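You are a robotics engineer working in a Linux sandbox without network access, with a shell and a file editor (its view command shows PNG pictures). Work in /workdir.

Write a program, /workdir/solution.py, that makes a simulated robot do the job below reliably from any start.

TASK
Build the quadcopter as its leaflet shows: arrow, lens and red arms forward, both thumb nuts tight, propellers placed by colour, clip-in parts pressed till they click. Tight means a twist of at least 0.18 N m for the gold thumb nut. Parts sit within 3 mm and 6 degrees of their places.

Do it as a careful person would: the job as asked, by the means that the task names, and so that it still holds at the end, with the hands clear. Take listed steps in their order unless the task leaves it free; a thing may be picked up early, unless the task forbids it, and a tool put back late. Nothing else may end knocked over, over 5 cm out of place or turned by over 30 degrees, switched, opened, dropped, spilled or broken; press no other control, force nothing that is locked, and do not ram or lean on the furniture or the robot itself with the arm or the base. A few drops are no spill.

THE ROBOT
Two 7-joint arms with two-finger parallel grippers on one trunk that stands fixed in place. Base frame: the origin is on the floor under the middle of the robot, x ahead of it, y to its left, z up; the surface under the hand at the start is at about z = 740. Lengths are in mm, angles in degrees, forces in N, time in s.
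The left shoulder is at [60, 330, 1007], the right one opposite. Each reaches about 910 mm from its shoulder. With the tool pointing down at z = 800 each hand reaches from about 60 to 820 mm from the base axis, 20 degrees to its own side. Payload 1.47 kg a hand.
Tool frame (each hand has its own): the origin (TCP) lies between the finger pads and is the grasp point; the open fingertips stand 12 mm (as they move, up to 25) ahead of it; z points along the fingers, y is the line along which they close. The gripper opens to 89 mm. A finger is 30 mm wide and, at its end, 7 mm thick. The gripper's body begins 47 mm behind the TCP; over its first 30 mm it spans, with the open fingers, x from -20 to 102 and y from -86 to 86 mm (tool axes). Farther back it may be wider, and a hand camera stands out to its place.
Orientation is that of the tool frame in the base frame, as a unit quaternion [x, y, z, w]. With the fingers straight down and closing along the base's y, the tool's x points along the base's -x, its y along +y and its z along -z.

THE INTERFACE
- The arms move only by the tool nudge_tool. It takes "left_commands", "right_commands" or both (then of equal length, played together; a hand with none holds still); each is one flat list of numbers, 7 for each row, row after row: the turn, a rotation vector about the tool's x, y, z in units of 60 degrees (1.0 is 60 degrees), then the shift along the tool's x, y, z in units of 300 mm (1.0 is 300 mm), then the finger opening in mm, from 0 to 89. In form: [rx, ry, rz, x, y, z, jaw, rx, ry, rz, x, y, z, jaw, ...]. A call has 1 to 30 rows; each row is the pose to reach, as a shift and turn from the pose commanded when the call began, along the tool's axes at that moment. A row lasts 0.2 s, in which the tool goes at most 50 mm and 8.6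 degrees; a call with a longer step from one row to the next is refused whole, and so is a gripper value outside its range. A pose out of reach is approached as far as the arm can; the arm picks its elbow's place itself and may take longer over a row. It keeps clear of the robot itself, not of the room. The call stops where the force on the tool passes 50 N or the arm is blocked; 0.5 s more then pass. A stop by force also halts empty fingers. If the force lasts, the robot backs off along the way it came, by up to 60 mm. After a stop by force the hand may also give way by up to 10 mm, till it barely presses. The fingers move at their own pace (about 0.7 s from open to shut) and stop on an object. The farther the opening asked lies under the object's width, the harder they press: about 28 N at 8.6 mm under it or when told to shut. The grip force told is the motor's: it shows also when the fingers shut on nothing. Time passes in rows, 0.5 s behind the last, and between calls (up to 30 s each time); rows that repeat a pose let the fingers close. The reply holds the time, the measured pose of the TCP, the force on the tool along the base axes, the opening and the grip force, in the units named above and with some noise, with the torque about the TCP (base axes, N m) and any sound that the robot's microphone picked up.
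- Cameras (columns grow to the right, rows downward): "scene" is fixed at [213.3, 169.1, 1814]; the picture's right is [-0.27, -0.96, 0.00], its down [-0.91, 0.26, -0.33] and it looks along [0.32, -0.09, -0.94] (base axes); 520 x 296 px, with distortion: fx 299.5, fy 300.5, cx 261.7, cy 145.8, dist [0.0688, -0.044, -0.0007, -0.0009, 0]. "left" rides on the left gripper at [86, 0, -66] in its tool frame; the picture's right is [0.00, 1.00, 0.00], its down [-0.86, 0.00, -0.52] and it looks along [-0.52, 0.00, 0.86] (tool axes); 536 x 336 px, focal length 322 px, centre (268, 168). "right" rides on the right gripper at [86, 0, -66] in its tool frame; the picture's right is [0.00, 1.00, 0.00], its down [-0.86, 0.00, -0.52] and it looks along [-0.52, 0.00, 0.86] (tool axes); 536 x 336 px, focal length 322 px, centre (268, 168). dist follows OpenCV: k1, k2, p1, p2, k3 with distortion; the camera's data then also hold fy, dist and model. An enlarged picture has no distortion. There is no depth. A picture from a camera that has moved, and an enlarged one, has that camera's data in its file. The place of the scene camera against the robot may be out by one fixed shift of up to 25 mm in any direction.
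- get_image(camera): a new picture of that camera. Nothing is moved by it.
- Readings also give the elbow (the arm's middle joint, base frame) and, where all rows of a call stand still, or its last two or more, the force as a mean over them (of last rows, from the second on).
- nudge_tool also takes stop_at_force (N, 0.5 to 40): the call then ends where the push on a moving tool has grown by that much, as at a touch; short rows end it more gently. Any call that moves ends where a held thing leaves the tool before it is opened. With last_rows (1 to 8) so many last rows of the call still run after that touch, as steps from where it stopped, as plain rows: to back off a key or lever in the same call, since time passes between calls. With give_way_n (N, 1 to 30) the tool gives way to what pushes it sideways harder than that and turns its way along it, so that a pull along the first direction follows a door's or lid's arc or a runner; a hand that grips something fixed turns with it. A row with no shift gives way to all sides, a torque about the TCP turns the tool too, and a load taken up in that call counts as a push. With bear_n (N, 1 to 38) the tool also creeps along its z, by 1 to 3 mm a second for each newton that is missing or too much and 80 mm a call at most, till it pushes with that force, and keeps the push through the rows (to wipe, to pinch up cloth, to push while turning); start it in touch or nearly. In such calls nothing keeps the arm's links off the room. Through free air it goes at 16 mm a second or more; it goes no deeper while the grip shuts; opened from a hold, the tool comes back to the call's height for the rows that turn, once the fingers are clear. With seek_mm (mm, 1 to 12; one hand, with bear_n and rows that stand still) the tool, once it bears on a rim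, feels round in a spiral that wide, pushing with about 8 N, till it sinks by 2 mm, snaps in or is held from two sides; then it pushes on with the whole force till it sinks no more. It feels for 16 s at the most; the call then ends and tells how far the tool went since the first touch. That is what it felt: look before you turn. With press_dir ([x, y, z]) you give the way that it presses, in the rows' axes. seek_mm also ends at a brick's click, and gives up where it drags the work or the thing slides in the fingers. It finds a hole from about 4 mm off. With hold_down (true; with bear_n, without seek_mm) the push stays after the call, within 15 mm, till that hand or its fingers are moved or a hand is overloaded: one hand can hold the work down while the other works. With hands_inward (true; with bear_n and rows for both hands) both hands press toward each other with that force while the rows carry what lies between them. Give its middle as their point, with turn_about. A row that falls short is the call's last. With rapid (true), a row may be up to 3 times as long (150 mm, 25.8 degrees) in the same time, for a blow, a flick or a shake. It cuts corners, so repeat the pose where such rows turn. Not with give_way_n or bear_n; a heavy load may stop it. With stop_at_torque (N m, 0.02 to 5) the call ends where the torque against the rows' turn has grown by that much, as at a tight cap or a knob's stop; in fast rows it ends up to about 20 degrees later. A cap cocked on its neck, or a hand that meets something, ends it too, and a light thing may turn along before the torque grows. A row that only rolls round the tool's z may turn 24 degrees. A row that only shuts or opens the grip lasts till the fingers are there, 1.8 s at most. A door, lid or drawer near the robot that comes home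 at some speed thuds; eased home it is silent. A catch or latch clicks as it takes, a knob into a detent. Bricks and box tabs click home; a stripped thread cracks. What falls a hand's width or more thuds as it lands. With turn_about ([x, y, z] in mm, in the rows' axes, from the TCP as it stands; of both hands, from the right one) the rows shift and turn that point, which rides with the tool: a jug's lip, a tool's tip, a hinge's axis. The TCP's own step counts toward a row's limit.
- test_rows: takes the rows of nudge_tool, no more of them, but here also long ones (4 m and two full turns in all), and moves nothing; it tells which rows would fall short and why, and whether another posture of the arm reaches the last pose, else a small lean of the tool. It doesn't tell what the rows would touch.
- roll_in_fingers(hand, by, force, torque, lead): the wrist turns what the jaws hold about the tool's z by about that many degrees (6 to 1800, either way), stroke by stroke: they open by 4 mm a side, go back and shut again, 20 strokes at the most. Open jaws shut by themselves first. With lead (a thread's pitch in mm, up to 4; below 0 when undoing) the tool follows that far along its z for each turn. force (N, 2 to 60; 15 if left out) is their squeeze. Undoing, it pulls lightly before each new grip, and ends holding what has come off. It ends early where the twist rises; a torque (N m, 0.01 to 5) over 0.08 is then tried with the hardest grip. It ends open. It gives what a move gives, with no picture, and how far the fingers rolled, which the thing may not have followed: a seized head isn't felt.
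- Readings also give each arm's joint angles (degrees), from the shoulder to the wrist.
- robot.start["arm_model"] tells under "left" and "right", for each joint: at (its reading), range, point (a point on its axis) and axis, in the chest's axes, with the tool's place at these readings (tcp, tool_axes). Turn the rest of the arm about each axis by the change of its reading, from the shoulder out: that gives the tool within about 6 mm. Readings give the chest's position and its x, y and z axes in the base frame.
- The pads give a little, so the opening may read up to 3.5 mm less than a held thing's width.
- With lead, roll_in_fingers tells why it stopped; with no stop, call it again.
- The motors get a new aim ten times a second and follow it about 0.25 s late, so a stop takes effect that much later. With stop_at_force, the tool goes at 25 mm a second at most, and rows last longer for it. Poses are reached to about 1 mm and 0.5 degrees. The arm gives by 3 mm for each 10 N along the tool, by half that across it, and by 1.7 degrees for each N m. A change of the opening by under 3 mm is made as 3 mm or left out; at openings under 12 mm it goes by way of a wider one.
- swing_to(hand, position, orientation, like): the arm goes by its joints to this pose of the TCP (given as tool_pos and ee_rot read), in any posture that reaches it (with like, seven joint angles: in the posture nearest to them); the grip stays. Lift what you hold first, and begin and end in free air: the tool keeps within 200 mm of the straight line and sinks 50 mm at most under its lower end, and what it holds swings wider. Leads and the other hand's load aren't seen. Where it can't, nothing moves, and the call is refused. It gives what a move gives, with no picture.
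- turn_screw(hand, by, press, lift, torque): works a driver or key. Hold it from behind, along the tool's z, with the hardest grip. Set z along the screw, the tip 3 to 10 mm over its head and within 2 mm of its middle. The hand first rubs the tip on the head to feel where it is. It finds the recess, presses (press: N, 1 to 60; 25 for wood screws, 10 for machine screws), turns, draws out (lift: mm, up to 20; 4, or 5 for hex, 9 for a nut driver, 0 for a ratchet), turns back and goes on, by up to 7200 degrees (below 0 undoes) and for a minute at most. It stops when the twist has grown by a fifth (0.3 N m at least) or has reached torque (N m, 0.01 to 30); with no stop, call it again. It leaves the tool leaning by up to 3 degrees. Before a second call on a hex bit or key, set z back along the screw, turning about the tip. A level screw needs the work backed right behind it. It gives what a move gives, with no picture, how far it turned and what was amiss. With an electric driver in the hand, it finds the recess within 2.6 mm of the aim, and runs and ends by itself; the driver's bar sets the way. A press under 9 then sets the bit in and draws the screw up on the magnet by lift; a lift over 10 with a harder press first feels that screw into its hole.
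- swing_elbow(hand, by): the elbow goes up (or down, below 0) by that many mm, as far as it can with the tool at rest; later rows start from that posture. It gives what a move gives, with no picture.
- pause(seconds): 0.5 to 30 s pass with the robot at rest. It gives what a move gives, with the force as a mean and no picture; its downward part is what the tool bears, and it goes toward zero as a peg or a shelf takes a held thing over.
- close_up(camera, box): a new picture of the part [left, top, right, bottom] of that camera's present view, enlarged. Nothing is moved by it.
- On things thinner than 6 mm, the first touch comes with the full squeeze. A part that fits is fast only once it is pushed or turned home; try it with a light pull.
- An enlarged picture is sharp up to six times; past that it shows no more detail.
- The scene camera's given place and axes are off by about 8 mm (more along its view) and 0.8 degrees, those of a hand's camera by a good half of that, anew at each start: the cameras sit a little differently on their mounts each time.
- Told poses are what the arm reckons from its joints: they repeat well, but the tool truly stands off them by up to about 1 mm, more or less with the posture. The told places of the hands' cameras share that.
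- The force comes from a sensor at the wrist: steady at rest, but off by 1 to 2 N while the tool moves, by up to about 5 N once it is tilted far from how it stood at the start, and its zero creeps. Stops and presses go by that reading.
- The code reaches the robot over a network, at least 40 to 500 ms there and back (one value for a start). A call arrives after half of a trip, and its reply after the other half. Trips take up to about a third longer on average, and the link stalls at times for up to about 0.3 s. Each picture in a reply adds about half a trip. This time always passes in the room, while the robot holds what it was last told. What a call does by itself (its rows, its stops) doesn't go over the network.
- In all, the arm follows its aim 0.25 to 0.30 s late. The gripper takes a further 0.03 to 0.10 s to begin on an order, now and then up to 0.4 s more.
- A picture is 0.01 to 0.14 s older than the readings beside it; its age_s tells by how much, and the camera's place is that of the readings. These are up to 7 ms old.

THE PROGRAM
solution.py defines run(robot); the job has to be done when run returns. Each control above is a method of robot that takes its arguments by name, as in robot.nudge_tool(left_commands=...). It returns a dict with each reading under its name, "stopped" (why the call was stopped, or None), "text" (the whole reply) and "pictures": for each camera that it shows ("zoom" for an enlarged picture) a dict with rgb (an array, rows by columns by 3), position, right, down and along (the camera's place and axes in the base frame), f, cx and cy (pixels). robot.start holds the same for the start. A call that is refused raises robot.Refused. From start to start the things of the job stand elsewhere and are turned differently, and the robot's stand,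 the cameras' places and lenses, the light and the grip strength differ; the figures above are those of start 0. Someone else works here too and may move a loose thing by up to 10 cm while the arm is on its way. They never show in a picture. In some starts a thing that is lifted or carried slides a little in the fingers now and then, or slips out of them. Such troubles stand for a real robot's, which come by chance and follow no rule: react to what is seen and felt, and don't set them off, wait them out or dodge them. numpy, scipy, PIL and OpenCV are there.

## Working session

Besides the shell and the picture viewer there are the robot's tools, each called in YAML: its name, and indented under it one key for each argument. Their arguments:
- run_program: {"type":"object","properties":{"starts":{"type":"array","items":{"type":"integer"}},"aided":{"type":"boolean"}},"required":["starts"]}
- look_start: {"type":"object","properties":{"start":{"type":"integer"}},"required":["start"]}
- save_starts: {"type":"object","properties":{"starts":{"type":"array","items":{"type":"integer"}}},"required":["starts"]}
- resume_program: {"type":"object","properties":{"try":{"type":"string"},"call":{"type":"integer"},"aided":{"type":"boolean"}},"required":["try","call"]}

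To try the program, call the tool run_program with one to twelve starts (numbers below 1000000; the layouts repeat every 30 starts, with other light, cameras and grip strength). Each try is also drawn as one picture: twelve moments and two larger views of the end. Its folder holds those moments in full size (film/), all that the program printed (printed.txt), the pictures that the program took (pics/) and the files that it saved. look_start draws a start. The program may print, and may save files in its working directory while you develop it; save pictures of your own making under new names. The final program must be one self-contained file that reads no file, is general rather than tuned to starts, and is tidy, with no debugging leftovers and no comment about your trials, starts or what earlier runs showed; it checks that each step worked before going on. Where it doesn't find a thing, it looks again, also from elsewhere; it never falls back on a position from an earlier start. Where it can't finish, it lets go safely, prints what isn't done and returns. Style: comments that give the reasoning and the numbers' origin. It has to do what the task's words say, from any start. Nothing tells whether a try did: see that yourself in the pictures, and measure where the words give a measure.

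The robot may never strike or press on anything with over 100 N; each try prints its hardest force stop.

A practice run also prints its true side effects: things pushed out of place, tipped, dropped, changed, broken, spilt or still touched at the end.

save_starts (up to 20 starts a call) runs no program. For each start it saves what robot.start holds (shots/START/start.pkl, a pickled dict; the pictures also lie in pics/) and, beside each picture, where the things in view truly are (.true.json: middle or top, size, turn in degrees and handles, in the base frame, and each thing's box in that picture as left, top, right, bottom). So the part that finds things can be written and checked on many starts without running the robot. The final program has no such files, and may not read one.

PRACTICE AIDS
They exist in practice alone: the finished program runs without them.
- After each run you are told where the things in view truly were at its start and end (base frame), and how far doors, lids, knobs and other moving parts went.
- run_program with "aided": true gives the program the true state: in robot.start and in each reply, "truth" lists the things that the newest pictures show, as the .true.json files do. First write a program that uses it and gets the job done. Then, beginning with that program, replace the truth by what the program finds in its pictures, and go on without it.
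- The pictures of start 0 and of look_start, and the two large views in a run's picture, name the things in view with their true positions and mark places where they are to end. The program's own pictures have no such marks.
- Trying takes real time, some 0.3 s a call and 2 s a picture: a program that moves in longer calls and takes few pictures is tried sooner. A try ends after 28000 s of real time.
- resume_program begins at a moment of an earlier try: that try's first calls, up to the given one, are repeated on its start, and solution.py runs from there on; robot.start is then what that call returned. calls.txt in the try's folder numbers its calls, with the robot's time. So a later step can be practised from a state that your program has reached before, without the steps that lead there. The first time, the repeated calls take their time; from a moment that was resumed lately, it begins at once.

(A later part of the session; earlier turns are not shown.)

```bash
cd /workdir; cat src/g_handling.py
```

```text
# ---------------------------------------------------------------------------
# Moving about, looking and handling
# ---------------------------------------------------------------------------
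EMPTY = 0.7  # fingers shut on nothing read less than this; on a blade, the thinnest thing, they read 1.5


class Load:
    """A thing in the fingers: its pose in the tool frame, and the pinch by which it is held."""

    def __init__(self, thing, T, pinch, opening):
        self.thing, self.T, self.pinch, self.opening = thing, T, pinch, opening
        self.share = 0.0  # how well it fitted in the last picture
        self.astray = False  # whether it may sit quite otherwise than it is thought to


class Worker:
    def __init__(self, robot):
        self.rig, self.bench = Rig(robot), Bench()
        self.planner = Planner(self.rig, self.bench)
        self.ready = False  # whether the cameras are calibrated and the bench is surveyed
        self.attempt = 0  # how often the present action has gone wrong
        self.means = [(self.planner.shove, self.shove), (self.planner.tow, self.tow), (self.planner.drag, self.drag)]

    # -- moving about --

    def carried(self, hand):
        bodies = [(whole_hand(round(max(hand.opening, hand.jaw))), np.eye(4))]
        return bodies + ([(hand.load.thing.kind.shape, hand.load.T)] if hand.load else [])

    def mind_load(self, hand):
        """Tells from the opening whether the load is still held as it was taken."""
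        load = hand.load
        if load is None:
            return
        changed = not load.astray and abs(hand.opening - load.opening) > 3.5 and abs(hand.opening - load.pinch.width) > 2.5
        if changed:
            # Fingers that have just lost a wide part take a moment to shut.
            self.rig.call("pause", seconds=1)
        if hand.opening < EMPTY:
            hand.load = None
            raise Trouble(f"the {load.thing.kind.name} slipped out of the fingers")
        if changed:
            load.astray = True
            raise Trouble(f"the {load.thing.kind.name} has turned over between the fingers")

    def height(self, hand, T):
        return min(lowest(shape, T @ local) for shape, local in self.carried(hand)) - self.bench.level

    def slide(self, hand, T, slow=False):
        """A straight move that has to arrive; slow ones end at a touch."""
        for _ in range(2):
            reply = hand.follow([T], mm=12, stop_at_force=6) if slow else hand.follow([T], mm=30)
            self.mind_load(hand)
            if reply["stopped"]:
                break
            if gap(hand.tool, T)[0] < 3:
                return
        raise Trouble(f"the {hand.name} hand didn't get where it was sent")

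    def rise(self, hand):
        if self.height(hand, hand.tool) < CLEAR - 15:
            high = self.planner.above(hand, hand.tool, self.carried(hand))
            inward = unit((hand.shoulder - hand.tool[:3, 3]) * (1, 1, 0))
            hand.follow([high[0] if high else pose(CLEAR * (Z + 0.3 * inward)) @ hand.tool], mm=35)
            self.mind_load(hand)

    def swings_clear(self, hand, start, end):
        bodies = self.carried(hand)
        low = min(CLEAR - 20, self.height(hand, hand.arm.forward(start)[0]) - 5)
        for share in np.linspace(0, 1, 13)[1:-1]:
            T = hand.arm.forward(start + (end - start) * share)[0]
            if self.height(hand, T) < low or any(self.bench.behind(shape, T @ local) < 5 for shape, local in bodies):
                return False
        return True

    def swing(self, hand, T, joints):
        """By the joints to a pose in free air: at once, or else by way of a high pose near the robot."""
        between = []
        for share in (0.5, 0, 1):
            bearing = hand.arm.bearing(hand.tool) * (1 - share) + hand.arm.bearing(T) * share
            roll = np.clip(hand.roll(hand.tool) * (1 - share) + hand.roll(T) * share, -150, 150)
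            between.append(tool_at(hand.shoulder + carry(turn(Z, bearing), (460, 0, 10)), bearing + roll))
        for route in ([], between[:1], between[1:]):
            stops = [(P, hand.arm.posture(P)) for P in route] + [(T, joints)]
            postures = [hand.joints] + [posture for _, posture in stops]
            if all(self.swings_clear(hand, a, b) for a, b in zip(postures, postures[1:])):
                try:
                    for P, posture in stops:
                        if hand.swing_to(P, posture)["stopped"]:
                            self.mind_load(hand)
                            raise Trouble(f"the {hand.name} arm was stopped on its way")
                    return
                except self.rig.robot.Refused:
                    continue
        raise Trouble(f"the {hand.name} arm found no way")

    def travel(self, hand, T, alone=True):
        """Brings the tool to T through free air, having sent the other hand aside."""
        if alone:
            self.park(self.rig.other(hand))
        hand.parked = False
        high = self.planner.above(hand, T, self.carried(hand))
        if high is None:
            raise Trouble(f"a pose is out of the {hand.name} hand's reach")
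        self.rise(hand)
        self.swing(hand, *high)
        self.mind_load(hand)
        if self.height(hand, T) < CLEAR - 1 or hand.jaw and abs(hand.opening - hand.jaw) > 3:
            self.slide(hand, T)

    def park(self, hand):
        if not hand.parked:
            self.travel(hand, tool_at((330, hand.side * 590, 1000), hand.side * 45), alone=False)
            hand.parked = True

    # -- looking --

    def viewpoints(self, hand, target, wishes):
        """For each wished (distance, roll, pitch) of the camera, the nearest pose that the hand can take."""
        # Each new attempt looks from other sides, in case glare or a shadow was to blame.
        bodies, poses, aside = self.carried(hand), [], (0, 25, -25)[self.attempt % 3]
        changes = sorted(((d, r, p) for d in (0, 50, 110) for r in range(-180, 180, 30) for p in (0, -12, 12, 25)),
                         key=lambda c: c[0] / 2 + abs(c[1]) / 2 + abs(c[2]))
        for distance, roll, pitch in wishes:
            for d, r, p in changes:
                T = viewpoint(target, distance + d, heading(target - hand.shoulder) + roll + aside + r, pitch + p)
                if (self.height(hand, T) > CLEAR - 1 and all(gap(T, other)[1] > 20 for other in poses)
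                        and self.planner.above(hand, T, bodies)):
                    poses.append(T)
                    break
        return poses

    def picture_of(self, hand, points, *subjects):
        picture = hand.picture(points)
        picture.blockers = self.bench.hiders(*subjects)
        if hand.load and hand.load.thing not in subjects:
            picture.hands.append((hand.load.thing.kind.shape, picture.tool @ hand.load.T))
        return picture

    def views(self, hand, thing, wishes, margin=12):
        points = np.vstack([carry(thing.T, thing.kind.shape.points) + margin * v for v in (X, -X, Y, -Y)])
        pictures = []
        for T in self.viewpoints(hand, thing.middle, wishes):
            self.travel(hand, T)
            pictures.append(self.picture_of(hand, points, thing))
        if not pictures:
            raise Trouble(f"the {hand.name} camera can't get near the {thing.kind.name}")
        return pictures

    def nearest_hand(self, point):
        return min(self.rig.hands, key=lambda hand: norm(point - hand.shoulder) - 120 * (not hand.parked))

    def overview(self, spots, distance=430):
        """Pictures from straight above these spots."""
        pictures = {hand: [] for hand in self.rig.hands}
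        for x, y in spots:
            target = np.array([x, y, self.bench.level])
            hand = self.rig.left if y > 0 else self.rig.right
            for T in self.viewpoints(hand, target, [(distance, -heading(target - hand.shoulder), 0)]):
                self.travel(hand, T)
                pictures[hand].append(hand.picture())
        return pictures

    def find_hub(self, pictures, mm=2.0):
        if not self.bench.fit_core(pictures, mm):
            raise Trouble("the quadcopter isn't where it was")

    def locate(self, thing, hand):
        """A close look at a loose thing from two sides. Forgets it where it isn't there."""
        kind, bench = thing.kind, self.bench
        distance = 175 + 0.5 * kind.shape.radius
        pictures = self.views(hand, thing, [(distance, -45, 22), (distance, 45, 38)])
        fit = fit_pose(kind.shape, thing.T, pictures, stiffness(6, 5), (5, 3, 1.5, 1))
        if fit.share < 0.65 or len(kind.rests) > 1 and kind not in ARMS:
            floor, perched = max(bench.floor(thing.middle), lowest(kind.shape, thing.T) - 3), bench.perched(thing)
            other = bench.seek(kind, pictures, thing.middle, 25, floor, bench.masked(pictures[0], kind, perched, thing), perched)
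            fit = other if other and other.merit > fit.merit else fit
        if kind in TWINS:
            twins = [fit_pose(kind.shape, fit.T @ twin, pictures, stiffness(6, 5), (2, 1.5, 1)) for twin in TWINS[kind]]
            fit = max(twins, key=lambda twin: twin.merit)
        if kind is BATTERY and abs(fit.T[2, 2]) > 0.7:
            # Only its label tells its top from its underside.
            over = turned_about(np.eye(4), kind.shape.middle, turn(Y, 180))
            upright = fit.T if fit.T[2, 2] > 0 else fit.T @ over
            fit.T = upright if printed(upright @ shift(z=kind.shape.high[2]), pictures) else upright @ over
        if fit.share < 0.42 or fit.matched < 3 * kind.shape.radius:
            if not thing.seen:
                bench.duds.append((kind, thing.middle))
            bench.things.remove(thing)
            raise Trouble(f"the {kind.name} isn't where it was seen")
        thing.T, thing.seen = fit.T, True
        return pictures

    # -- handling --

    def close_on(self, hand, thing, grasp):
        """Shuts the fingers, which draws the part to their middle."""
        pinch = grasp.pinch
        hand.set_jaw(0)
        if not pinch.width - 4.5 < hand.opening < pinch.width + 4.5 or hand.opening < EMPTY:
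            return False
        T = inv(hand.tool) @ thing.T
        middle, across = carry(T, pinch.middle), T[:3, :3] @ pinch.across
        T = shift(y=-middle[1]) @ turned_about(T, middle, swing(across, Y * np.sign(across[1])))
        hand.load = Load(thing, T, pinch, hand.opening)
        return True

    def check_load(self, hand, picture=None):
        """Measures how the held part sits in the fingers; it may have slid or turned between the pads."""
        load, shape = hand.load, hand.load.thing.kind.shape
        self.mind_load(hand)
        picture = picture or hand.picture(carry(hand.tool @ load.T, shape.points))
        picture.blockers = self.bench.hiders(load.thing)
        # The pads leave a part free along x and z and about y, and hold it in the other ways.
        prior = stiffness((1.2, 2.5, 1.2), (1.2, 0.5, 1.2), load.pinch.middle, load.T[:3, :3]) / (1 if load.pinch.firm else 9)
        fit = near = fit_pose(shape, picture.tool @ load.T, [picture], prior, (2.5, 1.5, 1, 0.7))
        # One picture tells depth poorly, so a part is taken to have slid far only where that fits much better.
        if fit.share < max(0.5, 0.7 * load.share):
            middle = carry(load.T, load.pinch.middle)
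            for x, z, angle in itertools.product((0, -5, 5), (0, -4, 4), (0, -14, 14)):
                T = picture.tool @ shift(x, 0, z) @ turned_about(load.T, middle, turn(Y, angle))
                other = fit_pose(shape, T, [picture], prior / 4, (4, 2.5, 1.5, 0.7))
                fit = other if other.merit > max(fit.merit, 1.5 * near.merit) else fit
        if fit.share > 0.35:
            load.T, load.share = inv(picture.tool) @ fit.T, fit.share
        return fit.share > 0.35

    def grip(self, pick, pictures, alone=True):
        """Makes a planned grasp, after a last look from just before it."""
        hand, thing, grasp, shape = pick.hand, pick.thing, pick.grasp, pick.thing.kind.shape
        hand.jaw = grasp.opening(pick.spare)
        try:
            self.travel(hand, thing.T @ pick.T @ shift(z=-APPROACH), alone)
        except Trouble:
            self.planner.failed.append((hand, thing.T @ pick.T))
            raise
        picture = self.picture_of(hand, carry(thing.T, shape.points), thing)
        fit = fit_pose(shape, thing.T, [picture], stiffness(2, 1.5) if pictures else stiffness(0.5, 1), (3, 2, 1, 0.7))
        if fit.share > 0.33 and pictures:
            fit = fit_pose(shape, fit.T, pictures + [picture], stiffness(3, 3), (4, 2, 1, 0.7))
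        if fit.share < 0.33:
            raise Trouble(f"the {thing.kind.name} no longer lies as it did")
        thing.T = fit.T
        if thing.kind is HUB:
            self.bench.move_hub(fit.T)
        goal = thing.T @ pick.T
        hand.follow([goal @ shift(z=-APPROACH + 8), goal], mm=10, stop_at_force=5)
        if gap(hand.tool, goal)[0] > 2.5 or not self.close_on(hand, thing, grasp):
            self.planner.failed.append((hand, goal))
            self.let_go(hand, hand.opening if hand.jaw == 0 else grasp.pinch.width)
            raise Trouble(f"the fingers didn't close on the {thing.kind.name} as they should")

    def take(self, pick, pictures):
        hand, thing = pick.hand, pick.thing
        self.grip(pick, pictures)
        perched, down = self.bench.perched(thing), hand.tool
        self.bench.things.remove(thing)
        # Straight up at first, off any peg.
        lifted = shift(z=22) @ down
        if hand.arm.posture(lifted) is not None:
            hand.follow([lifted], mm=8, stop_at_force=30)
            self.mind_load(hand)
        if perched and self.bench.fit_core([self.picture_of(hand, None)], 3) is False:
            hand.follow([down], mm=8, stop_at_force=5)
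            self.bench.things.append(thing)
            self.let_go(hand, hand.opening)
            raise Trouble(f"the quadcopter comes up with the {thing.kind.name}")
        self.rise(hand)
        if not self.check_load(hand):
            raise Trouble(f"the {thing.kind.name} doesn't sit in the fingers as it should")

    def shove(self, thing, hand, T, way):
        """Pushes a part along the bench from behind."""
        hand.jaw = 0.0
        self.travel(hand, shift(z=APPROACH) @ T)
        self.slide(hand, T, slow=True)
        hand.follow([pose(way) @ T], mm=5, stop_at_force=5)
        thing.T = pose(hand.tool[:3, 3] - T[:3, 3]) @ thing.T
        hand.follow([pose(-0.1 * way) @ hand.tool, pose(APPROACH * Z - 0.1 * way) @ hand.tool], mm=15)

    def drag(self, thing, hand, T, way):
        """Draws a part along with the fingertips on its top. The arm's own give keeps them on it with a few newtons."""
        hand.jaw = 0.0
        self.travel(hand, shift(z=25) @ T)
        hand.follow([shift(z=-3) @ T], mm=2.5, stop_at_force=2.5)
        hand.follow([shift(z=-1.5) @ hand.tool, pose(way - 1.5 * Z) @ hand.tool], mm=4, stop_at_force=12)
        thing.T = pose((hand.tool[:3, 3] - T[:3, 3]) * (0.5, 0.5, 0)) @ thing.T
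        hand.follow([shift(z=APPROACH) @ hand.tool], mm=15)

    def tow(self, thing, pick, way):
        """Slides the quadcopter away from a part."""
        hand = pick.hand
        self.grip(pick, [])
        held = inv(hand.tool) @ self.bench.hub.T
        hand.follow([pose(way) @ hand.tool], mm=4, stop_at_force=15)
        self.bench.move_hub(hand.tool @ held)
        self.let_go(hand, pick.grasp.pinch.width)
        self.find_hub(self.views(hand, self.bench.hub, [(300, 0, 18)]), 4)

    def work_loose(self, thing):
        """Gets a part that can't be pinched into the open; tells whether there was a way to try."""
        for means in self.means:
            planning, action = means
            plan = planning(thing)
            if plan:
                # In case this doesn't help, the other means come first next time.
                self.means.append(self.means.pop(self.means.index(means)))
                action(thing, *plan)
                return True
        return False

    def let_go(self, hand, width):
        """Opens a little, then draws back along the fingers."""
        hand.set_jaw(width + 9)
        hand.load = None
        hand.follow([hand.tool @ shift(z=-30), hand.tool @ shift(z=-APPROACH)], mm=15)

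    def put_down(self, hand, T):
        """Lowers the held thing until it touches down at T, and leaves it there."""
        load = hand.load
        goal = T @ inv(load.T)
        self.travel(hand, shift(z=60) @ goal)
        # The last stretch is the slowest, since the fingertips may be the first to meet the hard bench.
        near, low = shift(z=10) @ goal, shift(z=-6) @ goal
        hand.nudge(hand.line(hand.tool, near, 8) + hand.line(near, low, 2.5), stop_at_force=3.5)
        load.thing.T = hand.tool @ load.T
        self.mind_load(hand)
        if hand.tool[2, 3] - goal[2, 3] > 12 and not load.astray:
            load.astray = True
            self.bench.kept_free.append(load.thing.body)
            raise Trouble(f"something lies where the {load.thing.kind.name} was to be put down")
        self.bench.things.append(load.thing)
        self.let_go(hand, hand.opening)

    def lay_aside(self, hand, step=None):
        load, tool = hand.load, inv(hand.load.T)
        # Best is the usual rest, if need be tipped by up to 6 degrees to keep the hand off the bench.
        # If no rest will do, the part is set down as it hangs from the fingers.
        known, hanging = load.thing.kind.rests, -tool[:3, 2]
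        for rests, fall in ((known[:1], 0.4), (unit(known[:1] + 0.1 * hanging), 3), (known, 0.4), (known, 6), ([hanging], 20)):
            T = self.planner.rest_for(hand, load.thing, tool, load.pinch.width, rests, step, fall)
            if T is not None:
                return self.put_down(hand, T)
        raise Trouble(f"there is no place to put the {load.thing.kind.name} down")

    def hand_over(self, giver, step):
        """The other hand takes the part from another side; returns that hand."""
        load, taker = giver.load, self.rig.other(giver)
        thing, shape = load.thing, load.thing.kind.shape
        # The part never sits just as planned; if need be, less room between the hands will do.
        situation = giver, thing, inv(load.T), load.pinch.width, step
        meeting = self.planner.meeting(*situation) or self.planner.meeting(*situation, gap=0.5)
        if meeting is None:
            raise Trouble(f"the {thing.kind.name} can't be handed over")
        _, grasp, T = meeting
        self.travel(giver, T @ inv(load.T))
        self.check_load(giver)
        thing.T = giver.tool @ load.T
        taker.jaw = grasp.opening(6)
        self.travel(taker, thing.T @ grasp.T @ shift(z=-APPROACH - 60), alone=False)
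        self.slide(taker, thing.T @ grasp.T @ shift(z=-30))
        picture = taker.picture(carry(thing.T, shape.points))
        picture.hands.append((fingers(round(giver.opening)), giver.tool))
        fit = fit_pose(shape, thing.T, [picture], stiffness(2, 1.2), (3, 2, 1, 0.7))
        thing.T = fit.T if fit.share > 0.35 else thing.T
        taker.follow([thing.T @ grasp.T @ shift(z=-18), thing.T @ grasp.T], mm=6, stop_at_force=3)
        taken = gap(taker.tool, thing.T @ grasp.T)[0] < 3 and self.close_on(taker, thing, grasp)
        leaver = giver if taken else taker
        self.let_go(leaver, load.pinch.width if taken else grasp.pinch.width)
        leaver.follow([leaver.tool @ shift(z=-60)])
        self.park(leaver)
        if not taken or not self.check_load(taker):
            raise Trouble(f"handing the {thing.kind.name} over went wrong")
        return taker
```

```bash
cd /workdir; cat src/e_bench.py; cat tools/drop2.py; cat /tmp/t4.py; cat tools/dbg.py tools/off.py
```

```text
# ---------------------------------------------------------------------------
# What is known about the bench
# ---------------------------------------------------------------------------
ROOT, MOTOR = (-52, 0, 0), (50, 0, 0)  # on an arm: the middle between its two holes, and its motor's axis
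PERCHES = (14, 26, 38, 50)  # heights at which a part may lie on others, to within a fit's reach


class Thing:
    def __init__(self, kind, T):
        self.kind, self.T = kind, T
        self.step = None  # by which it was mounted
        # Its pose in the hub's frame once it is mounted: as the leaflet has it, and as last measured.
        self.home = self.seat = np.eye(4) if kind is HUB else None
        self.fast = False  # whether it is known to be home: clicked, tight, or down on its seat
        self.rolled = 0.0  # degrees by which a nut has been turned
        self.seen = self.laid = False  # whether it has been seen from near, and laid down by a hand

    @property
    def middle(self):
        return carry(self.T, self.kind.shape.middle)

    @property
    def body(self):
        return self.kind.shape, self.T

    @property
    def anchor(self):
        """The point by which it is held on its seat."""
        return np.array(ROOT if self.kind in ARMS else (0, 0, 0), float)


class Bench:
    def __init__(self):
        self.level, self.edge = TABLE, BENCH_EDGE
        self.things, self.leaflets = [], []
        self.kept_free = []  # (shape, pose) of places where nothing is to be put down
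        self.foreign = np.zeros((1, 2))  # places that are neither bare bench nor part of this kit
        self.assembled = None, []
        self.duds = []  # (kind, place) of what looked like a part from afar but not from near

    def all_of(self, kind):
        return [thing for thing in self.things if thing.kind is kind]

    def loose(self, kind):
        return [thing for thing in self.all_of(kind) if thing.seat is None]

    @property
    def hub(self):
        return self.all_of(HUB)[0]

    def built(self):
        return [thing for thing in self.things if thing.seat is not None]

    def mounted(self, step):
        return next((thing for thing in self.things if thing.step is step), None)

    def core(self):
        """The hub and what can't turn on it, as one kind, and the things that it is made of."""
        things = [thing for thing in self.built() if thing.kind not in ARMS + PROPELLERS + [NUT]]
        if things != self.assembled[1]:
            solids = [(colour, carry(thing.seat, points)) for thing in things for colour, points in thing.kind.shape.solids]
            self.assembled = Kind("quadcopter", solids, "teal", 1, [Z], 1), things
        return self.assembled

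    def move_hub(self, T):
        for thing in self.built():
            thing.T = T @ thing.seat

    def perched(self, thing):
        """Whether a loose part lies on the quadcopter or against it."""
        return thing.seat is None and room(*thing.body, [other.body for other in self.built()]) < 3

    def neighbours(self, thing):
        """The loose parts within a hand's width of this one, nearest first."""
        gaps = {other: room(*thing.body, [other.body], 70) for kind in PARTS for other in self.loose(kind) if other is not thing}
        return sorted((other for other in gaps if gaps[other] < 70), key=gaps.get)

    def bodies(self, *but):
        return [thing.body for thing in self.things if thing not in but] + self.leaflets

    def hiders(self, *but):
        """What may hide a part. Boards lie under the parts, and leaflets behind them."""
        return [thing.body for thing in self.things if thing not in but and thing.kind not in BOARDS]

    def behind(self, shape, T):
        """The room left between a shape and the leaflets or the wall, which are too high to pass over."""
        return room(shape, T, self.leaflets, min(8.0, WALL - carry(T, shape.points)[:, 0].max()))

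    def room(self, shape, T, *but, enough=8.0):
        return room(shape, T, self.bodies(*but), min(enough, lowest(shape, T) - self.level))

    def holds(self, point):
        return self.edge < point[0] < WALL and abs(point[1]) < 680

    def floor(self, spot):
        """The height of the bench or board at that spot."""
        under = [thing.kind.shape.clearance(carry(inv(thing.T), [(spot[0], spot[1], self.level + 4)]))[0]
                 for thing in self.things if thing.kind in BOARDS]
        return self.level + (8 if min(under, default=1) < 0 else 0)

    def find_leaflets(self, pictures):
        """A leaflet stands on its front edge and leans back by a third of its height."""
        self.leaflets = []
        for picture in pictures:
            pixels = np.dstack(np.meshgrid(*map(np.arange, picture.size)))
            places = picture.on_level(pixels, self.level)
            # They stand behind the work, farther off than the middle of any board.
            mask = ((picture.likeness("paper") > 0.5) & (places[..., 0] > 760)).astype(np.uint8)
            mask = cv2.morphologyEx(mask, cv2.MORPH_CLOSE, np.ones((5, 5), np.uint8))
            for patch in patches(cv2.morphologyEx(mask, cv2.MORPH_OPEN, np.ones((5, 5), np.uint8))):
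                x, y, _ = places[patch[:, 1], patch[:, 0]].T
                if len(patch) > 4000 and np.ptp(x) > 100:
                    front = np.percentile(x, 0.5)
                    # Its foot is made up of the leaning face and, seen from aside, the lower edge of
                    # a side wall. Taking either for the other makes the leaflet too wide.
                    eye, foot = picture.camera[:3, 3], x < front + 30
                    share = (front + (eye[2] - self.level) / 3.3 - eye[0]) / (x + (eye[2] - self.level) / 3.3 - eye[0])
                    spans = y[foot], (eye[1] + (y - eye[1]) * share)[foot]
                    sides = max(span.min() for span in spans), min(span.max() for span in spans)
                    wedge = [(front + back, side, self.level + up) for side in sides
                             for back, up in ((0, 0), (85, 280), (250, 0), (250, 280))]
                    self.leaflets.append((Shape([("paper", wedge)]), np.eye(4)))

    def find_foreign(self, pictures):
        """Notes where the bench ends or other people's things stand."""
        for picture in pictures:
            odd = (picture.likeness("bench") < 0.5) & (cover(picture, picture.hands + self.bodies(), 14) == 0)
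            odd = cv2.morphologyEx(odd.astype(np.uint8), cv2.MORPH_OPEN, np.ones((3, 3), np.uint8))
            self.foreign = np.vstack([self.foreign, picture.on_level(4 * np.argwhere(odd[::4, ::4])[:, ::-1], self.level)[:, :2]])
        x, y = self.foreign.T
        self.edge = max(BENCH_EDGE, np.percentile(x[(x < 280) & (np.abs(y) < 420)], 97))

    def masked(self, picture, kind, perched, *but):
        """For each colour of a kind, the pixels that known things account for.

        A part that is perched on them shows wherever its colour isn't theirs.
        """
        known = self.bodies() if kind in BOARDS else self.leaflets + ([] if perched else self.hiders(*but))
        mask, under = cover(picture, picture.hands, 10) | cover(picture, known, 2), self.hiders(*but) if perched else []
        return {colour: mask | cover(picture, under, 2, [colour]) for colour in {*kind.keys, *kind.shape.colours}}

    def seek(self, kind, pictures, spot, radius, floor, hidden, perched):
        """The best fit of a kind round a spot, lying on that floor or perched on other things; or None."""
        pixel = pictures[0].project(spot)[0]
        top = max([0] + [carry(T, shape.points)[:, 2].max() for shape, T in self.hiders()
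                         if perched and shape.clearance(carry(inv(T), [spot]))[0] < kind.shape.radius])
        places = [(spot, floor)] + [(pictures[0].on_level(pixel, self.level + up + 15), self.level + up)
                                    for up in PERCHES if self.level + up < top + 6]
        fits = [recognise(kind, pictures, place, radius, height, kind.tumbles if perched else kind.rests, hidden)
                for place, height in places]
        return max(filter(None, fits), key=lambda fit: fit.merit, default=None)

    def take_stock(self, pictures, kinds, least=0.4, together=True, perched=False):
        """Seeks all that is missing of these kinds, and takes fits in which at least that share of the outline shows.

        Pictures agree, and are used together, only once the cameras are calibrated.
        """
        for kind in kinds:
            tried, fits = [], []
            while len(self.all_of(kind)) < kind.count:
                for picture in pictures:
                    picture.blockers = self.hiders()
                for picture in pictures:
                    hidden = self.masked(picture, kind, perched)
                    for spot in spots_of(kind, picture, hidden, self.level + 4):
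                        done = any(norm(spot - old) < (3 if seen is picture else 12 * good) for old, seen, good in tried)
                        if done or not self.holds(spot):
                            continue
                        views = [picture] + [other for other in pictures
                                             if together and other is not picture and other.shows(other.project(spot)[0], 5)]
                        fit = self.seek(kind, views, spot, max(20, 0.8 * kind.shape.radius), self.floor(spot), hidden, perched)
                        tried.append((spot, picture, bool(fit and fit.share > 0.7)))
                        # The two boards differ by no more than 10 mm in width.
                        if fit and kind in BOARDS and any(fit_pose(other.shape, fit.T, views, stiffness(1, 5), (7, 4, 2, 1)).merit
                                                          > fit.merit for other in BOARDS if other is not kind):
                            continue
                        fits.append(fit)
                fits = [fit for fit in fits if fit and self.believable(kind, fit, least)]
                if not fits:
                    break
                self.add(kind, max(fits, key=lambda fit: fit.merit))

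    def missing(self):
        return [kind for kind in PARTS if len(self.all_of(kind)) < kind.count]

    def fit_core(self, pictures, mm, least=100):
        """Finds the hub by all that is fixed on it. It stands flat on the bench: only its place and heading are open.

        Tells whether least mm of its outline were found; None if too little of it is in view to say.
        """
        kind, things = self.core()
        for picture in pictures:
            picture.blockers = self.hiders(*things)
        T = pose((*self.hub.T[:2, 3], self.level)) @ turn(Z, heading(self.hub.T[:3, 0]))
        fit = fit_pose(kind.shape, T, pictures, stiffness((0.25, 0.25, mm), (mm, mm, 0.8)), (2 * mm, mm, 1, 0.7))
        if fit.share > 0.35 and fit.matched > least:
            self.move_hub(fit.T)
            return True
        return False if fit.expected > least / 0.35 else None

    def fit_mounted(self, thing, pictures):
        """Measures one built part by itself: the top plate has 0.5 mm of play, and an arm 3 degrees."""
        for picture in pictures:
            picture.blockers = self.hiders(thing)
        turns, mm = (2, 1.5) if thing.kind in ARMS else (0.6, 0.7)
        prior = stiffness((0.3, 0.3, turns), (mm, mm, 0.3), thing.anchor)
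        fit = fit_pose(thing.kind.shape, thing.T, pictures, prior, (4 * mm, 2 * mm, 1, 0.7))
        if fit.share > 0.35 and thing.kind is HUB:
            self.move_hub(fit.T)
        elif fit.share > 0.35:
            thing.T, thing.seat = fit.T, inv(self.hub.T) @ fit.T
        return fit.share > 0.35

    def refresh(self, pictures):
        """Forgets the loose things that no longer lie as they did, and finds the hub if that has moved."""
        def showing(thing):
            near = sorted(pictures, key=lambda picture: norm(picture.project(thing.middle)[0] - picture.centre))
            return [picture for picture in near[:3] if picture.shows(picture.project(thing.middle)[0], 5)]

        views = self.all_of(HUB) and showing(self.hub)
        if views and not self.fit_core(views, 3):
            views[0].blockers, kind = [], self.core()[0]
            fit = recognise(kind, views[:1], self.hub.middle, 130, self.level, [Z])
            if fit and fit.share > 0.35:
                self.move_hub(fit.T)
                self.fit_core(showing(self.hub), 3)
        for thing in [thing for kind in PARTS for thing in self.loose(kind) if not self.perched(thing)]:
            views = showing(thing)
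            for picture in views:
                picture.blockers = self.hiders(thing)
            if views and fit_pose(thing.kind.shape, thing.T, views, stiffness(3, 2), (3, 2, 1)).share < 0.45:
                self.things.remove(thing)

    def believable(self, kind, fit, least):
        middle = carry(fit.T, kind.shape.middle)
        rivals = [thing for thing in self.things if (thing.kind in BOARDS) == (kind in BOARDS)]
        # Where something strange has stood from the start, a chance likeness is more likely.
        least += 0.15 * ((norm(self.foreign - middle[:2]) < 12).sum() > 3)
        # The models have no holes, so a part that hangs on a pin seems to be run through by it.
        return (fit.share > least and fit.matched > 2.5 * kind.shape.radius
                and self.holds(middle) and -20 < lowest(kind.shape, fit.T) - self.level < 70
                and all(norm(middle - thing.middle) > 12 for thing in rivals if thing.kind is not HUB)
                and all(other is not kind or norm(middle - place) > 15 for other, place in self.duds)
                and (fit.share > 0.78 or room(kind.shape, fit.T, [thing.body for thing in rivals]) > -3.5))

    def add(self, kind, fit):
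        T = fit.T
        if kind in BOARDS:
            # A board lies flat, and its outline alone doesn't tell its ends apart: the rails and
            # the mast's holder are at the end away from the robot.
            T = pose((*T[:2, 3], self.level)) @ turn(Z, (heading(T[:3, 0]) + 90) % 180 - 90)
        self.things.append(Thing(kind, T))
        self.things[-1].fit = fit
# practice harness: lets parts fall on the half-built quadcopter
LEFT=dict(zip(STEPS,[1,0,0,1,1,2,3,3,3,3,4,1,0,1,0]))
_insert=Builder.insert
def insert(self,hand,step):
    if LEFT[step]:
        LEFT[step]-=1
        rng=np.random.default_rng(int(abs(hand.tool[:3,3]).sum()*100))
        hub=self.bench.hub.T; over=hub@self.seat_of(hand,step)@inv(hand.load.T)
        for _ in range(20):
            r,a=95*np.sqrt(rng.uniform()),rng.uniform(0,360)
            p=carry(hub@turn(Z,a),(r,0,0)); T=pose((p-carry(over@hand.load.T,step.kind.shape.middle))*(1,1,0))@over
            T=shift(z=(CLEAR if STEPS.index(step)>9 else rng.uniform(75,CLEAR))-self.height(hand,T))@T
            if hand.arm.posture(T) is not None: break
        self.travel(hand,T)
        hand.set_jaw(hand.opening+14); log('DROP',step.name,'r%.0f a%.0f'%(r,a),show(hand.tool)); hand.load=None
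        raise Trouble('d')
    return _insert(self,hand,step)
Builder.insert=insert
def tighten(self,nut): nut.fast=True; nut.T=shift(z=THREAD)@nut.T; nut.seat=inv(self.bench.hub.T)@nut.T
Builder.tighten=tighten
_print=print
def print(*a,**k):
    if a!=('Trouble: d.',): _print(*a,**k)
def go_on(self,going=True):
    for step in self.undone():
        if not self.persist(self.mount,step,tries=LEFT[step]+5):
            print('FAILED',step.name)
            if STEPS.index(step)<6: break
    self.ready=False; self.persist(self.stand_back); return self.undone()
Builder.go_on=go_on
import sys; sys.path.insert(0,'/workdir/tools')
from off import *
import time
b=restore(None,'/workdir/runs/032_start211/s_look_360.pkl')
t=b.bench.loose(NUT)[0]; print(show(t.T),lowest(*t.body)-b.bench.level,np.round(b.planner.ways_out(t)))
for n in('shove','tow','drag'):
    t0=time.time(); r=getattr(b.planner,n)(t); print(n,brief(r),r and r[-1],time.time()-t0)
# ---- development wrapper: logs and pictures ----
import pickle,re,time,sys,os,traceback
np.set_printoptions(precision=1,suppress=True,linewidth=170)
LOGF=open('log.txt','w'); DEP=[0]; NOW=[0.0,0]; PN=[0]
def log(*a): print('%4.0f'%NOW[0],' '*DEP[0]+' '.join(map(str,a)),file=LOGF,flush=True)
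def extra(r):
    return ' | '.join(l[:230] for l in r['text'].split('\n') if not re.match(r'(time|left_|right_|chest|truth|stops so far|(left|right) joints allow)',l) and l.strip() and 'picture' not in l)
def show(T): return '%s y%.0f t%.0f'%(T[:3,3],heading(T[:3,0]),angle_between(T[:3,2],Z))
def rel(A,B):
    v=twist(inv(A)@B); return 'd%s r%s'%(v[3:],np.degrees(v[:3]))
SN={id(k.shape):k.name for k in PARTS+BOARDS}
def brief(v):
    if isinstance(v,Hand): return v.name
    if isinstance(v,Thing): return '%s@%s'%(v.kind.name,show(v.T))
    if isinstance(v,(Step,Kind)): return v.name
    if isinstance(v,Pick): return 'Pick(%s w%.0f mid%s lean%.0f inpart%.0f roll%.0f spare%d cost%.1f)'%(v.hand.name,v.grasp.pinch.width,v.grasp.pinch.middle,lean_of(v.thing.T@v.T),lean_of(v.grasp.T),v.hand.roll(v.thing.T@v.T),v.spare,v.cost)+' skew%.0f'%gap(v.T,v.grasp.T)[1]*int(gap(v.T,v.grasp.T)[1]>1)
    if isinstance(v,np.ndarray) and v.shape==(4,4): return show(v)
    if isinstance(v,Fit): return 'Fit(%.2f)'%v.share
    if isinstance(v,tuple): return '('+', '.join(map(brief,v))+')'
    if isinstance(v,list): return '[%d]'%len(v)
    if isinstance(v,(bool,int,float,str,np.bool_)) or v is None: return str(v)
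    return ''
TRUTH=[]
TN={'hub plate':'hub','top plate':'top plate','red arm':'red motor','white arm':'white motor','orange propeller':'orange','green propeller':'green','battery':'battery','thumb nut':'nut','nose camera':'camera','GPS mast':'mast','flight controller':'controller','quad':'hub'}
def vs_truth(name,T):
    if name not in TN or not TRUTH: return ''
    m=carry(T,KN['hub plate' if name=='quad' else name].shape.middle); c=[t for t in TRUTH if TN[name] in t['name']]
    if not c: return 'T?'
    t=min(c,key=lambda t:norm(m-t['centre'])); d=m-t['centre']
    return 'ERR[%d %d %d|%d|%d]'%(*np.round(d),round((heading(T[:3,0])-t['yaw']+45)%90-45),round(angle_between(T[:3,2],Z)-t['tilt']))
_call=Rig.call
def call(self,control,**k):
    NOW[1]+=1
    try: r=_call(self,control,**k)
    except Exception as e:
        log('#%d'%NOW[1],control,'REFUSED',str(e)[:200]); raise
    NOW[0]=self.time; x=extra(r).replace('the force on the tool changed by as much as was asked; the commanded pose now lies on the row\'s line, as far along as the tool got','touch')
    if x and not x.endswith('touch') and control not in('close_up','get_image'):
        h=self.left if 'left_commands' in k or k.get('hand')=='left' else self.right
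        log('#%d'%NOW[1],control,x,'F',h.force,'open',h.opening)
    if 'pictures' in r and r['pictures']: self.lastpic=list(r['pictures'].values())[0]; TRUTH[:]=r.get('truth') or []
    return r
Rig.call=call
PICS=[]
_picture=Hand.picture
def picture(self,*a,**k):
    p=_picture(self,*a,**k); PN[0]+=1; p.n=PN[0]; p.drawn=[]
    pickle.dump(dict(data={k:v for k,v in self.rig.lastpic.items() if k!='rgb'},jpg=cv2.imencode('.png',p.raw)[1],correction=self.correction,grey=self.grey,opening=self.opening,hand=self.name),open('p%03d.pkl'%p.n,'wb'))
    if TRUTH: pickle.dump(TRUTH,open('t%03d.pkl'%p.n,'wb'))
    return p
Hand.picture=picture
FITS=open('fits.pkl','wb'); QUIET=[0]
_fit=fit_pose
def pack(bodies): return [(SN.get(id(s)) or s.solids,T) for s,T in bodies]
def fit_pose(shape,T,pictures,prior,reaches=(4,2,1)):
    f=_fit(shape,T,pictures,prior,reaches)
    if not QUIET[0] and not (sys._getframe(1).f_code.co_name=='check_load' and reaches[0]==4):
        log('fit',SN.get(id(shape),'quad'),[p.n for p in pictures],'%.2f/%.0f'%(f.share,f.matched),rel(T,f.T),vs_truth(SN.get(id(shape),'quad'),f.T))
        pickle.dump(dict(kind=SN.get(id(shape),'quad'),solids=None if id(shape) in SN else shape.solids,T=T,out=f.T,prior=prior,reaches=reaches,pics=[(p.n,p.camera,pack(p.hands),pack(p.blockers)) for p in pictures]),FITS); FITS.flush()
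    return f
def quiet(fn,say=None):
    def w(*a,**k):
        QUIET[0]+=1
        try: r=fn(*a,**k)
        finally: QUIET[0]-=1
        if say and not QUIET[0]: say(a,r)
        return r
    return w
recognise=quiet(recognise,lambda a,r:log('recognise',a[0].name,r and ('%.2f/%.0f'%(r.share,r.matched),show(r.T))))
calibrate=quiet(calibrate,lambda a,r:log('calibrate',[p.n for p in a[0]],rel(np.eye(4),r[0]),show(r[1]),r[2:]))
Bench.take_stock=quiet(Bench.take_stock,lambda a,r:log('stock',[p.n for p in a[1]],'; '.join('%s %s%s'%(t.kind.name,t.middle.round(),'%.2f'%t.fit.share if hasattr(t,'fit') else '') for t in a[0].things if t.step is None and t.kind in a[2]),'MISSING',[k.name for k in a[2] if len(a[0].all_of(k))<k.count]))
def traced(cls,name,result=False,inner=False):
    fn=getattr(cls,name)
    def w(self,*a,**k):
        if QUIET[0]: return fn(self,*a,**k)
        t0=time.process_time(); s=name+'('+', '.join(filter(None,map(brief,a)))+')'
        if not result: log(s,'#%d'%NOW[1])
        DEP[0]+=1; QUIET[0]+=inner
        try: r=fn(self,*a,**k)
        except Exception as e:
            if not hasattr(e,'logged'): e.logged=1; log('TROUBLE',e,'in',name, '' if isinstance(e,Trouble) else traceback.format_exc())
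            raise
        finally: DEP[0]-=1; QUIET[0]-=inner
        if result: log(name if len(s)>60 else s,'->',brief(r),'%.1fs'%(time.process_time()-t0) if time.process_time()-t0>1 else '')
        return r
    setattr(cls,name,w)
for n in ('locate','take','put_down','hand_over','insert','settle_hub','look_again','tighten','press_on','empty_hands','mount','get_to_know','straighten','grip'):
    if hasattr(Builder,n): traced(Builder,n)
for n in ('relay','handover','site','meeting','on_nut','on_beam','shove','any_pick','drag','tow'): traced(Planner,n,True,True)
def snapshot(b,name):
    rig=b.rig
    st=dict(start={k:v for k,v in rig.robot.start.items() if k not in('pictures','text','truth')},calls=NOW[1],clicks=rig.clicks,
        hands={h.name:(h.correction,h.grey,h.parked) for h in rig.hands},level=b.bench.level,edge=b.bench.edge,foreign=b.bench.foreign,leaflets=[s.solids for s,_ in b.bench.leaflets],
        things=[(t.kind.name,{k:(STEPS.index(v) if k=='step' and v else v) for k,v in t.__dict__.items() if k not in('kind','fit')}) for t in b.bench.things],kept=pack(b.bench.kept_free))
    st['start']['pictures']={k:dict(v,rgb=v['rgb'][:,:,:0]) for k,v in rig.robot.start['pictures'].items()}
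    pickle.dump(st,open(name+'.pkl','wb'))
KN={k.name:k for k in PARTS+BOARDS}
class Fake:
    def __init__(s,robot,start): s.r=robot; s.start=start
    def __getattr__(s,n): return getattr(s.r,n)
def restore(robot,f):
    st=pickle.load(open(f,'rb')); b=Builder(Fake(robot,st['start'])); NOW[1]=st['calls']; b.rig.clicks=st.get('clicks',0); b.ready=True
    if robot is not None: b.rig.call('pause',seconds=.5)
    for h in b.rig.hands: h.correction,h.grey,h.parked=st['hands'][h.name]; h.jaw=h.opening
    b.bench.level=st['level']; b.bench.leaflets=[(Shape(s),np.eye(4)) for s in st['leaflets']]
    b.bench.edge=st.get('edge',200); b.bench.foreign=st.get('foreign',np.zeros((1,2)))
    b.bench.kept_free=[(KN[n].shape,T) for n,T in st['kept']]
    for n,d in st['things']:
        t=Thing(KN[n],None); t.__dict__.update(d); t.step=None if t.step is None else STEPS[t.step]; t.seat=np.eye(4) if n=='hub plate' else t.seat; t.home=d.get('home',t.seat); b.bench.things.append(t)
    return b
_mount=Builder.mount
def mount(self,step):
    snapshot(self,'s%02d_%d'%(STEPS.index(step),NOW[1])); return _mount(self,step)
Builder.mount=mount
_settle=Builder.settle_hub
def settle(self):
    snapshot(self,'s_hub_%d'%NOW[1]); return _settle(self)
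Builder.settle_hub=settle
_again=Builder.look_again
def again(self):
    snapshot(self,'s_look_%d'%NOW[1]); return _again(self)
Builder.look_again=again
def print(*a,**k):
    if k.get('file'): return __builtins__['print'](*a,**k) if isinstance(__builtins__,dict) else __builtins__.print(*a,**k)
    sys.stdout.write('%.0f '%NOW[0]+' '.join(map(str,a))+'\n')
# offline harness: exec solution (dev build) in a scratch dir
import os,sys,glob,subprocess
os.environ['OMP_NUM_THREADS']='1'
os.makedirs('/tmp/off',exist_ok=True); os.chdir('/tmp/off')
G={}
for f in sorted(glob.glob('/workdir/src/*.py'))+['/workdir/tools/dbg.py']:
    exec(compile(open(f).read(),f,'exec'),G)
G['print']=print
globals().update({k:v for k,v in G.items() if not k.startswith('__')})
```

```bash
cd /workdir; cat tools/lg.sh; ls runs/035_start216 | grep -E "^s" | tail -30; grep -nE "DROP|TROUBLE|mount\(|shove|drag|tow|any_pick|relay|handover" runs/035_start216/log.txt | awk '$0 ~ /mast|MAST|GPS/ || 1' | tail -90 | cut -c1-220 | grep -n -A40 "mount(GPS" | head -70
```

```text
#!/bin/bash
# lg.sh RUN_START from to [width]: log lines between two robot times
d=$(ls -d /workdir/runs/${1/_/_start}); awk -v a=$2 -v b=$3 '$1+0>=a && $1+0<=b' $d/log.txt | sed 's/  */ /g; s/\[ /[/g; s/ \]/]/g' | cut -c1-${4:-200}
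s_look_1121.pkl
s_look_1145.pkl
s_look_1275.pkl
s_look_1296.pkl
s_look_1318.pkl
s_look_1340.pkl
s_look_1362.pkl
s_look_1384.pkl
s_look_1406.pkl
s_look_1448.pkl
s_look_1517.pkl
s_look_1575.pkl
s_look_1627.pkl
s_look_1736.pkl
s_look_1855.pkl
s_look_193.pkl
s_look_261.pkl
s_look_306.pkl
s_look_337.pkl
s_look_417.pkl
s_look_473.pkl
s_look_549.pkl
s_look_603.pkl
s_look_657.pkl
s_look_67.pkl
s_look_752.pkl
s_look_807.pkl
s_look_862.pkl
s_look_954.pkl
solution.py
```

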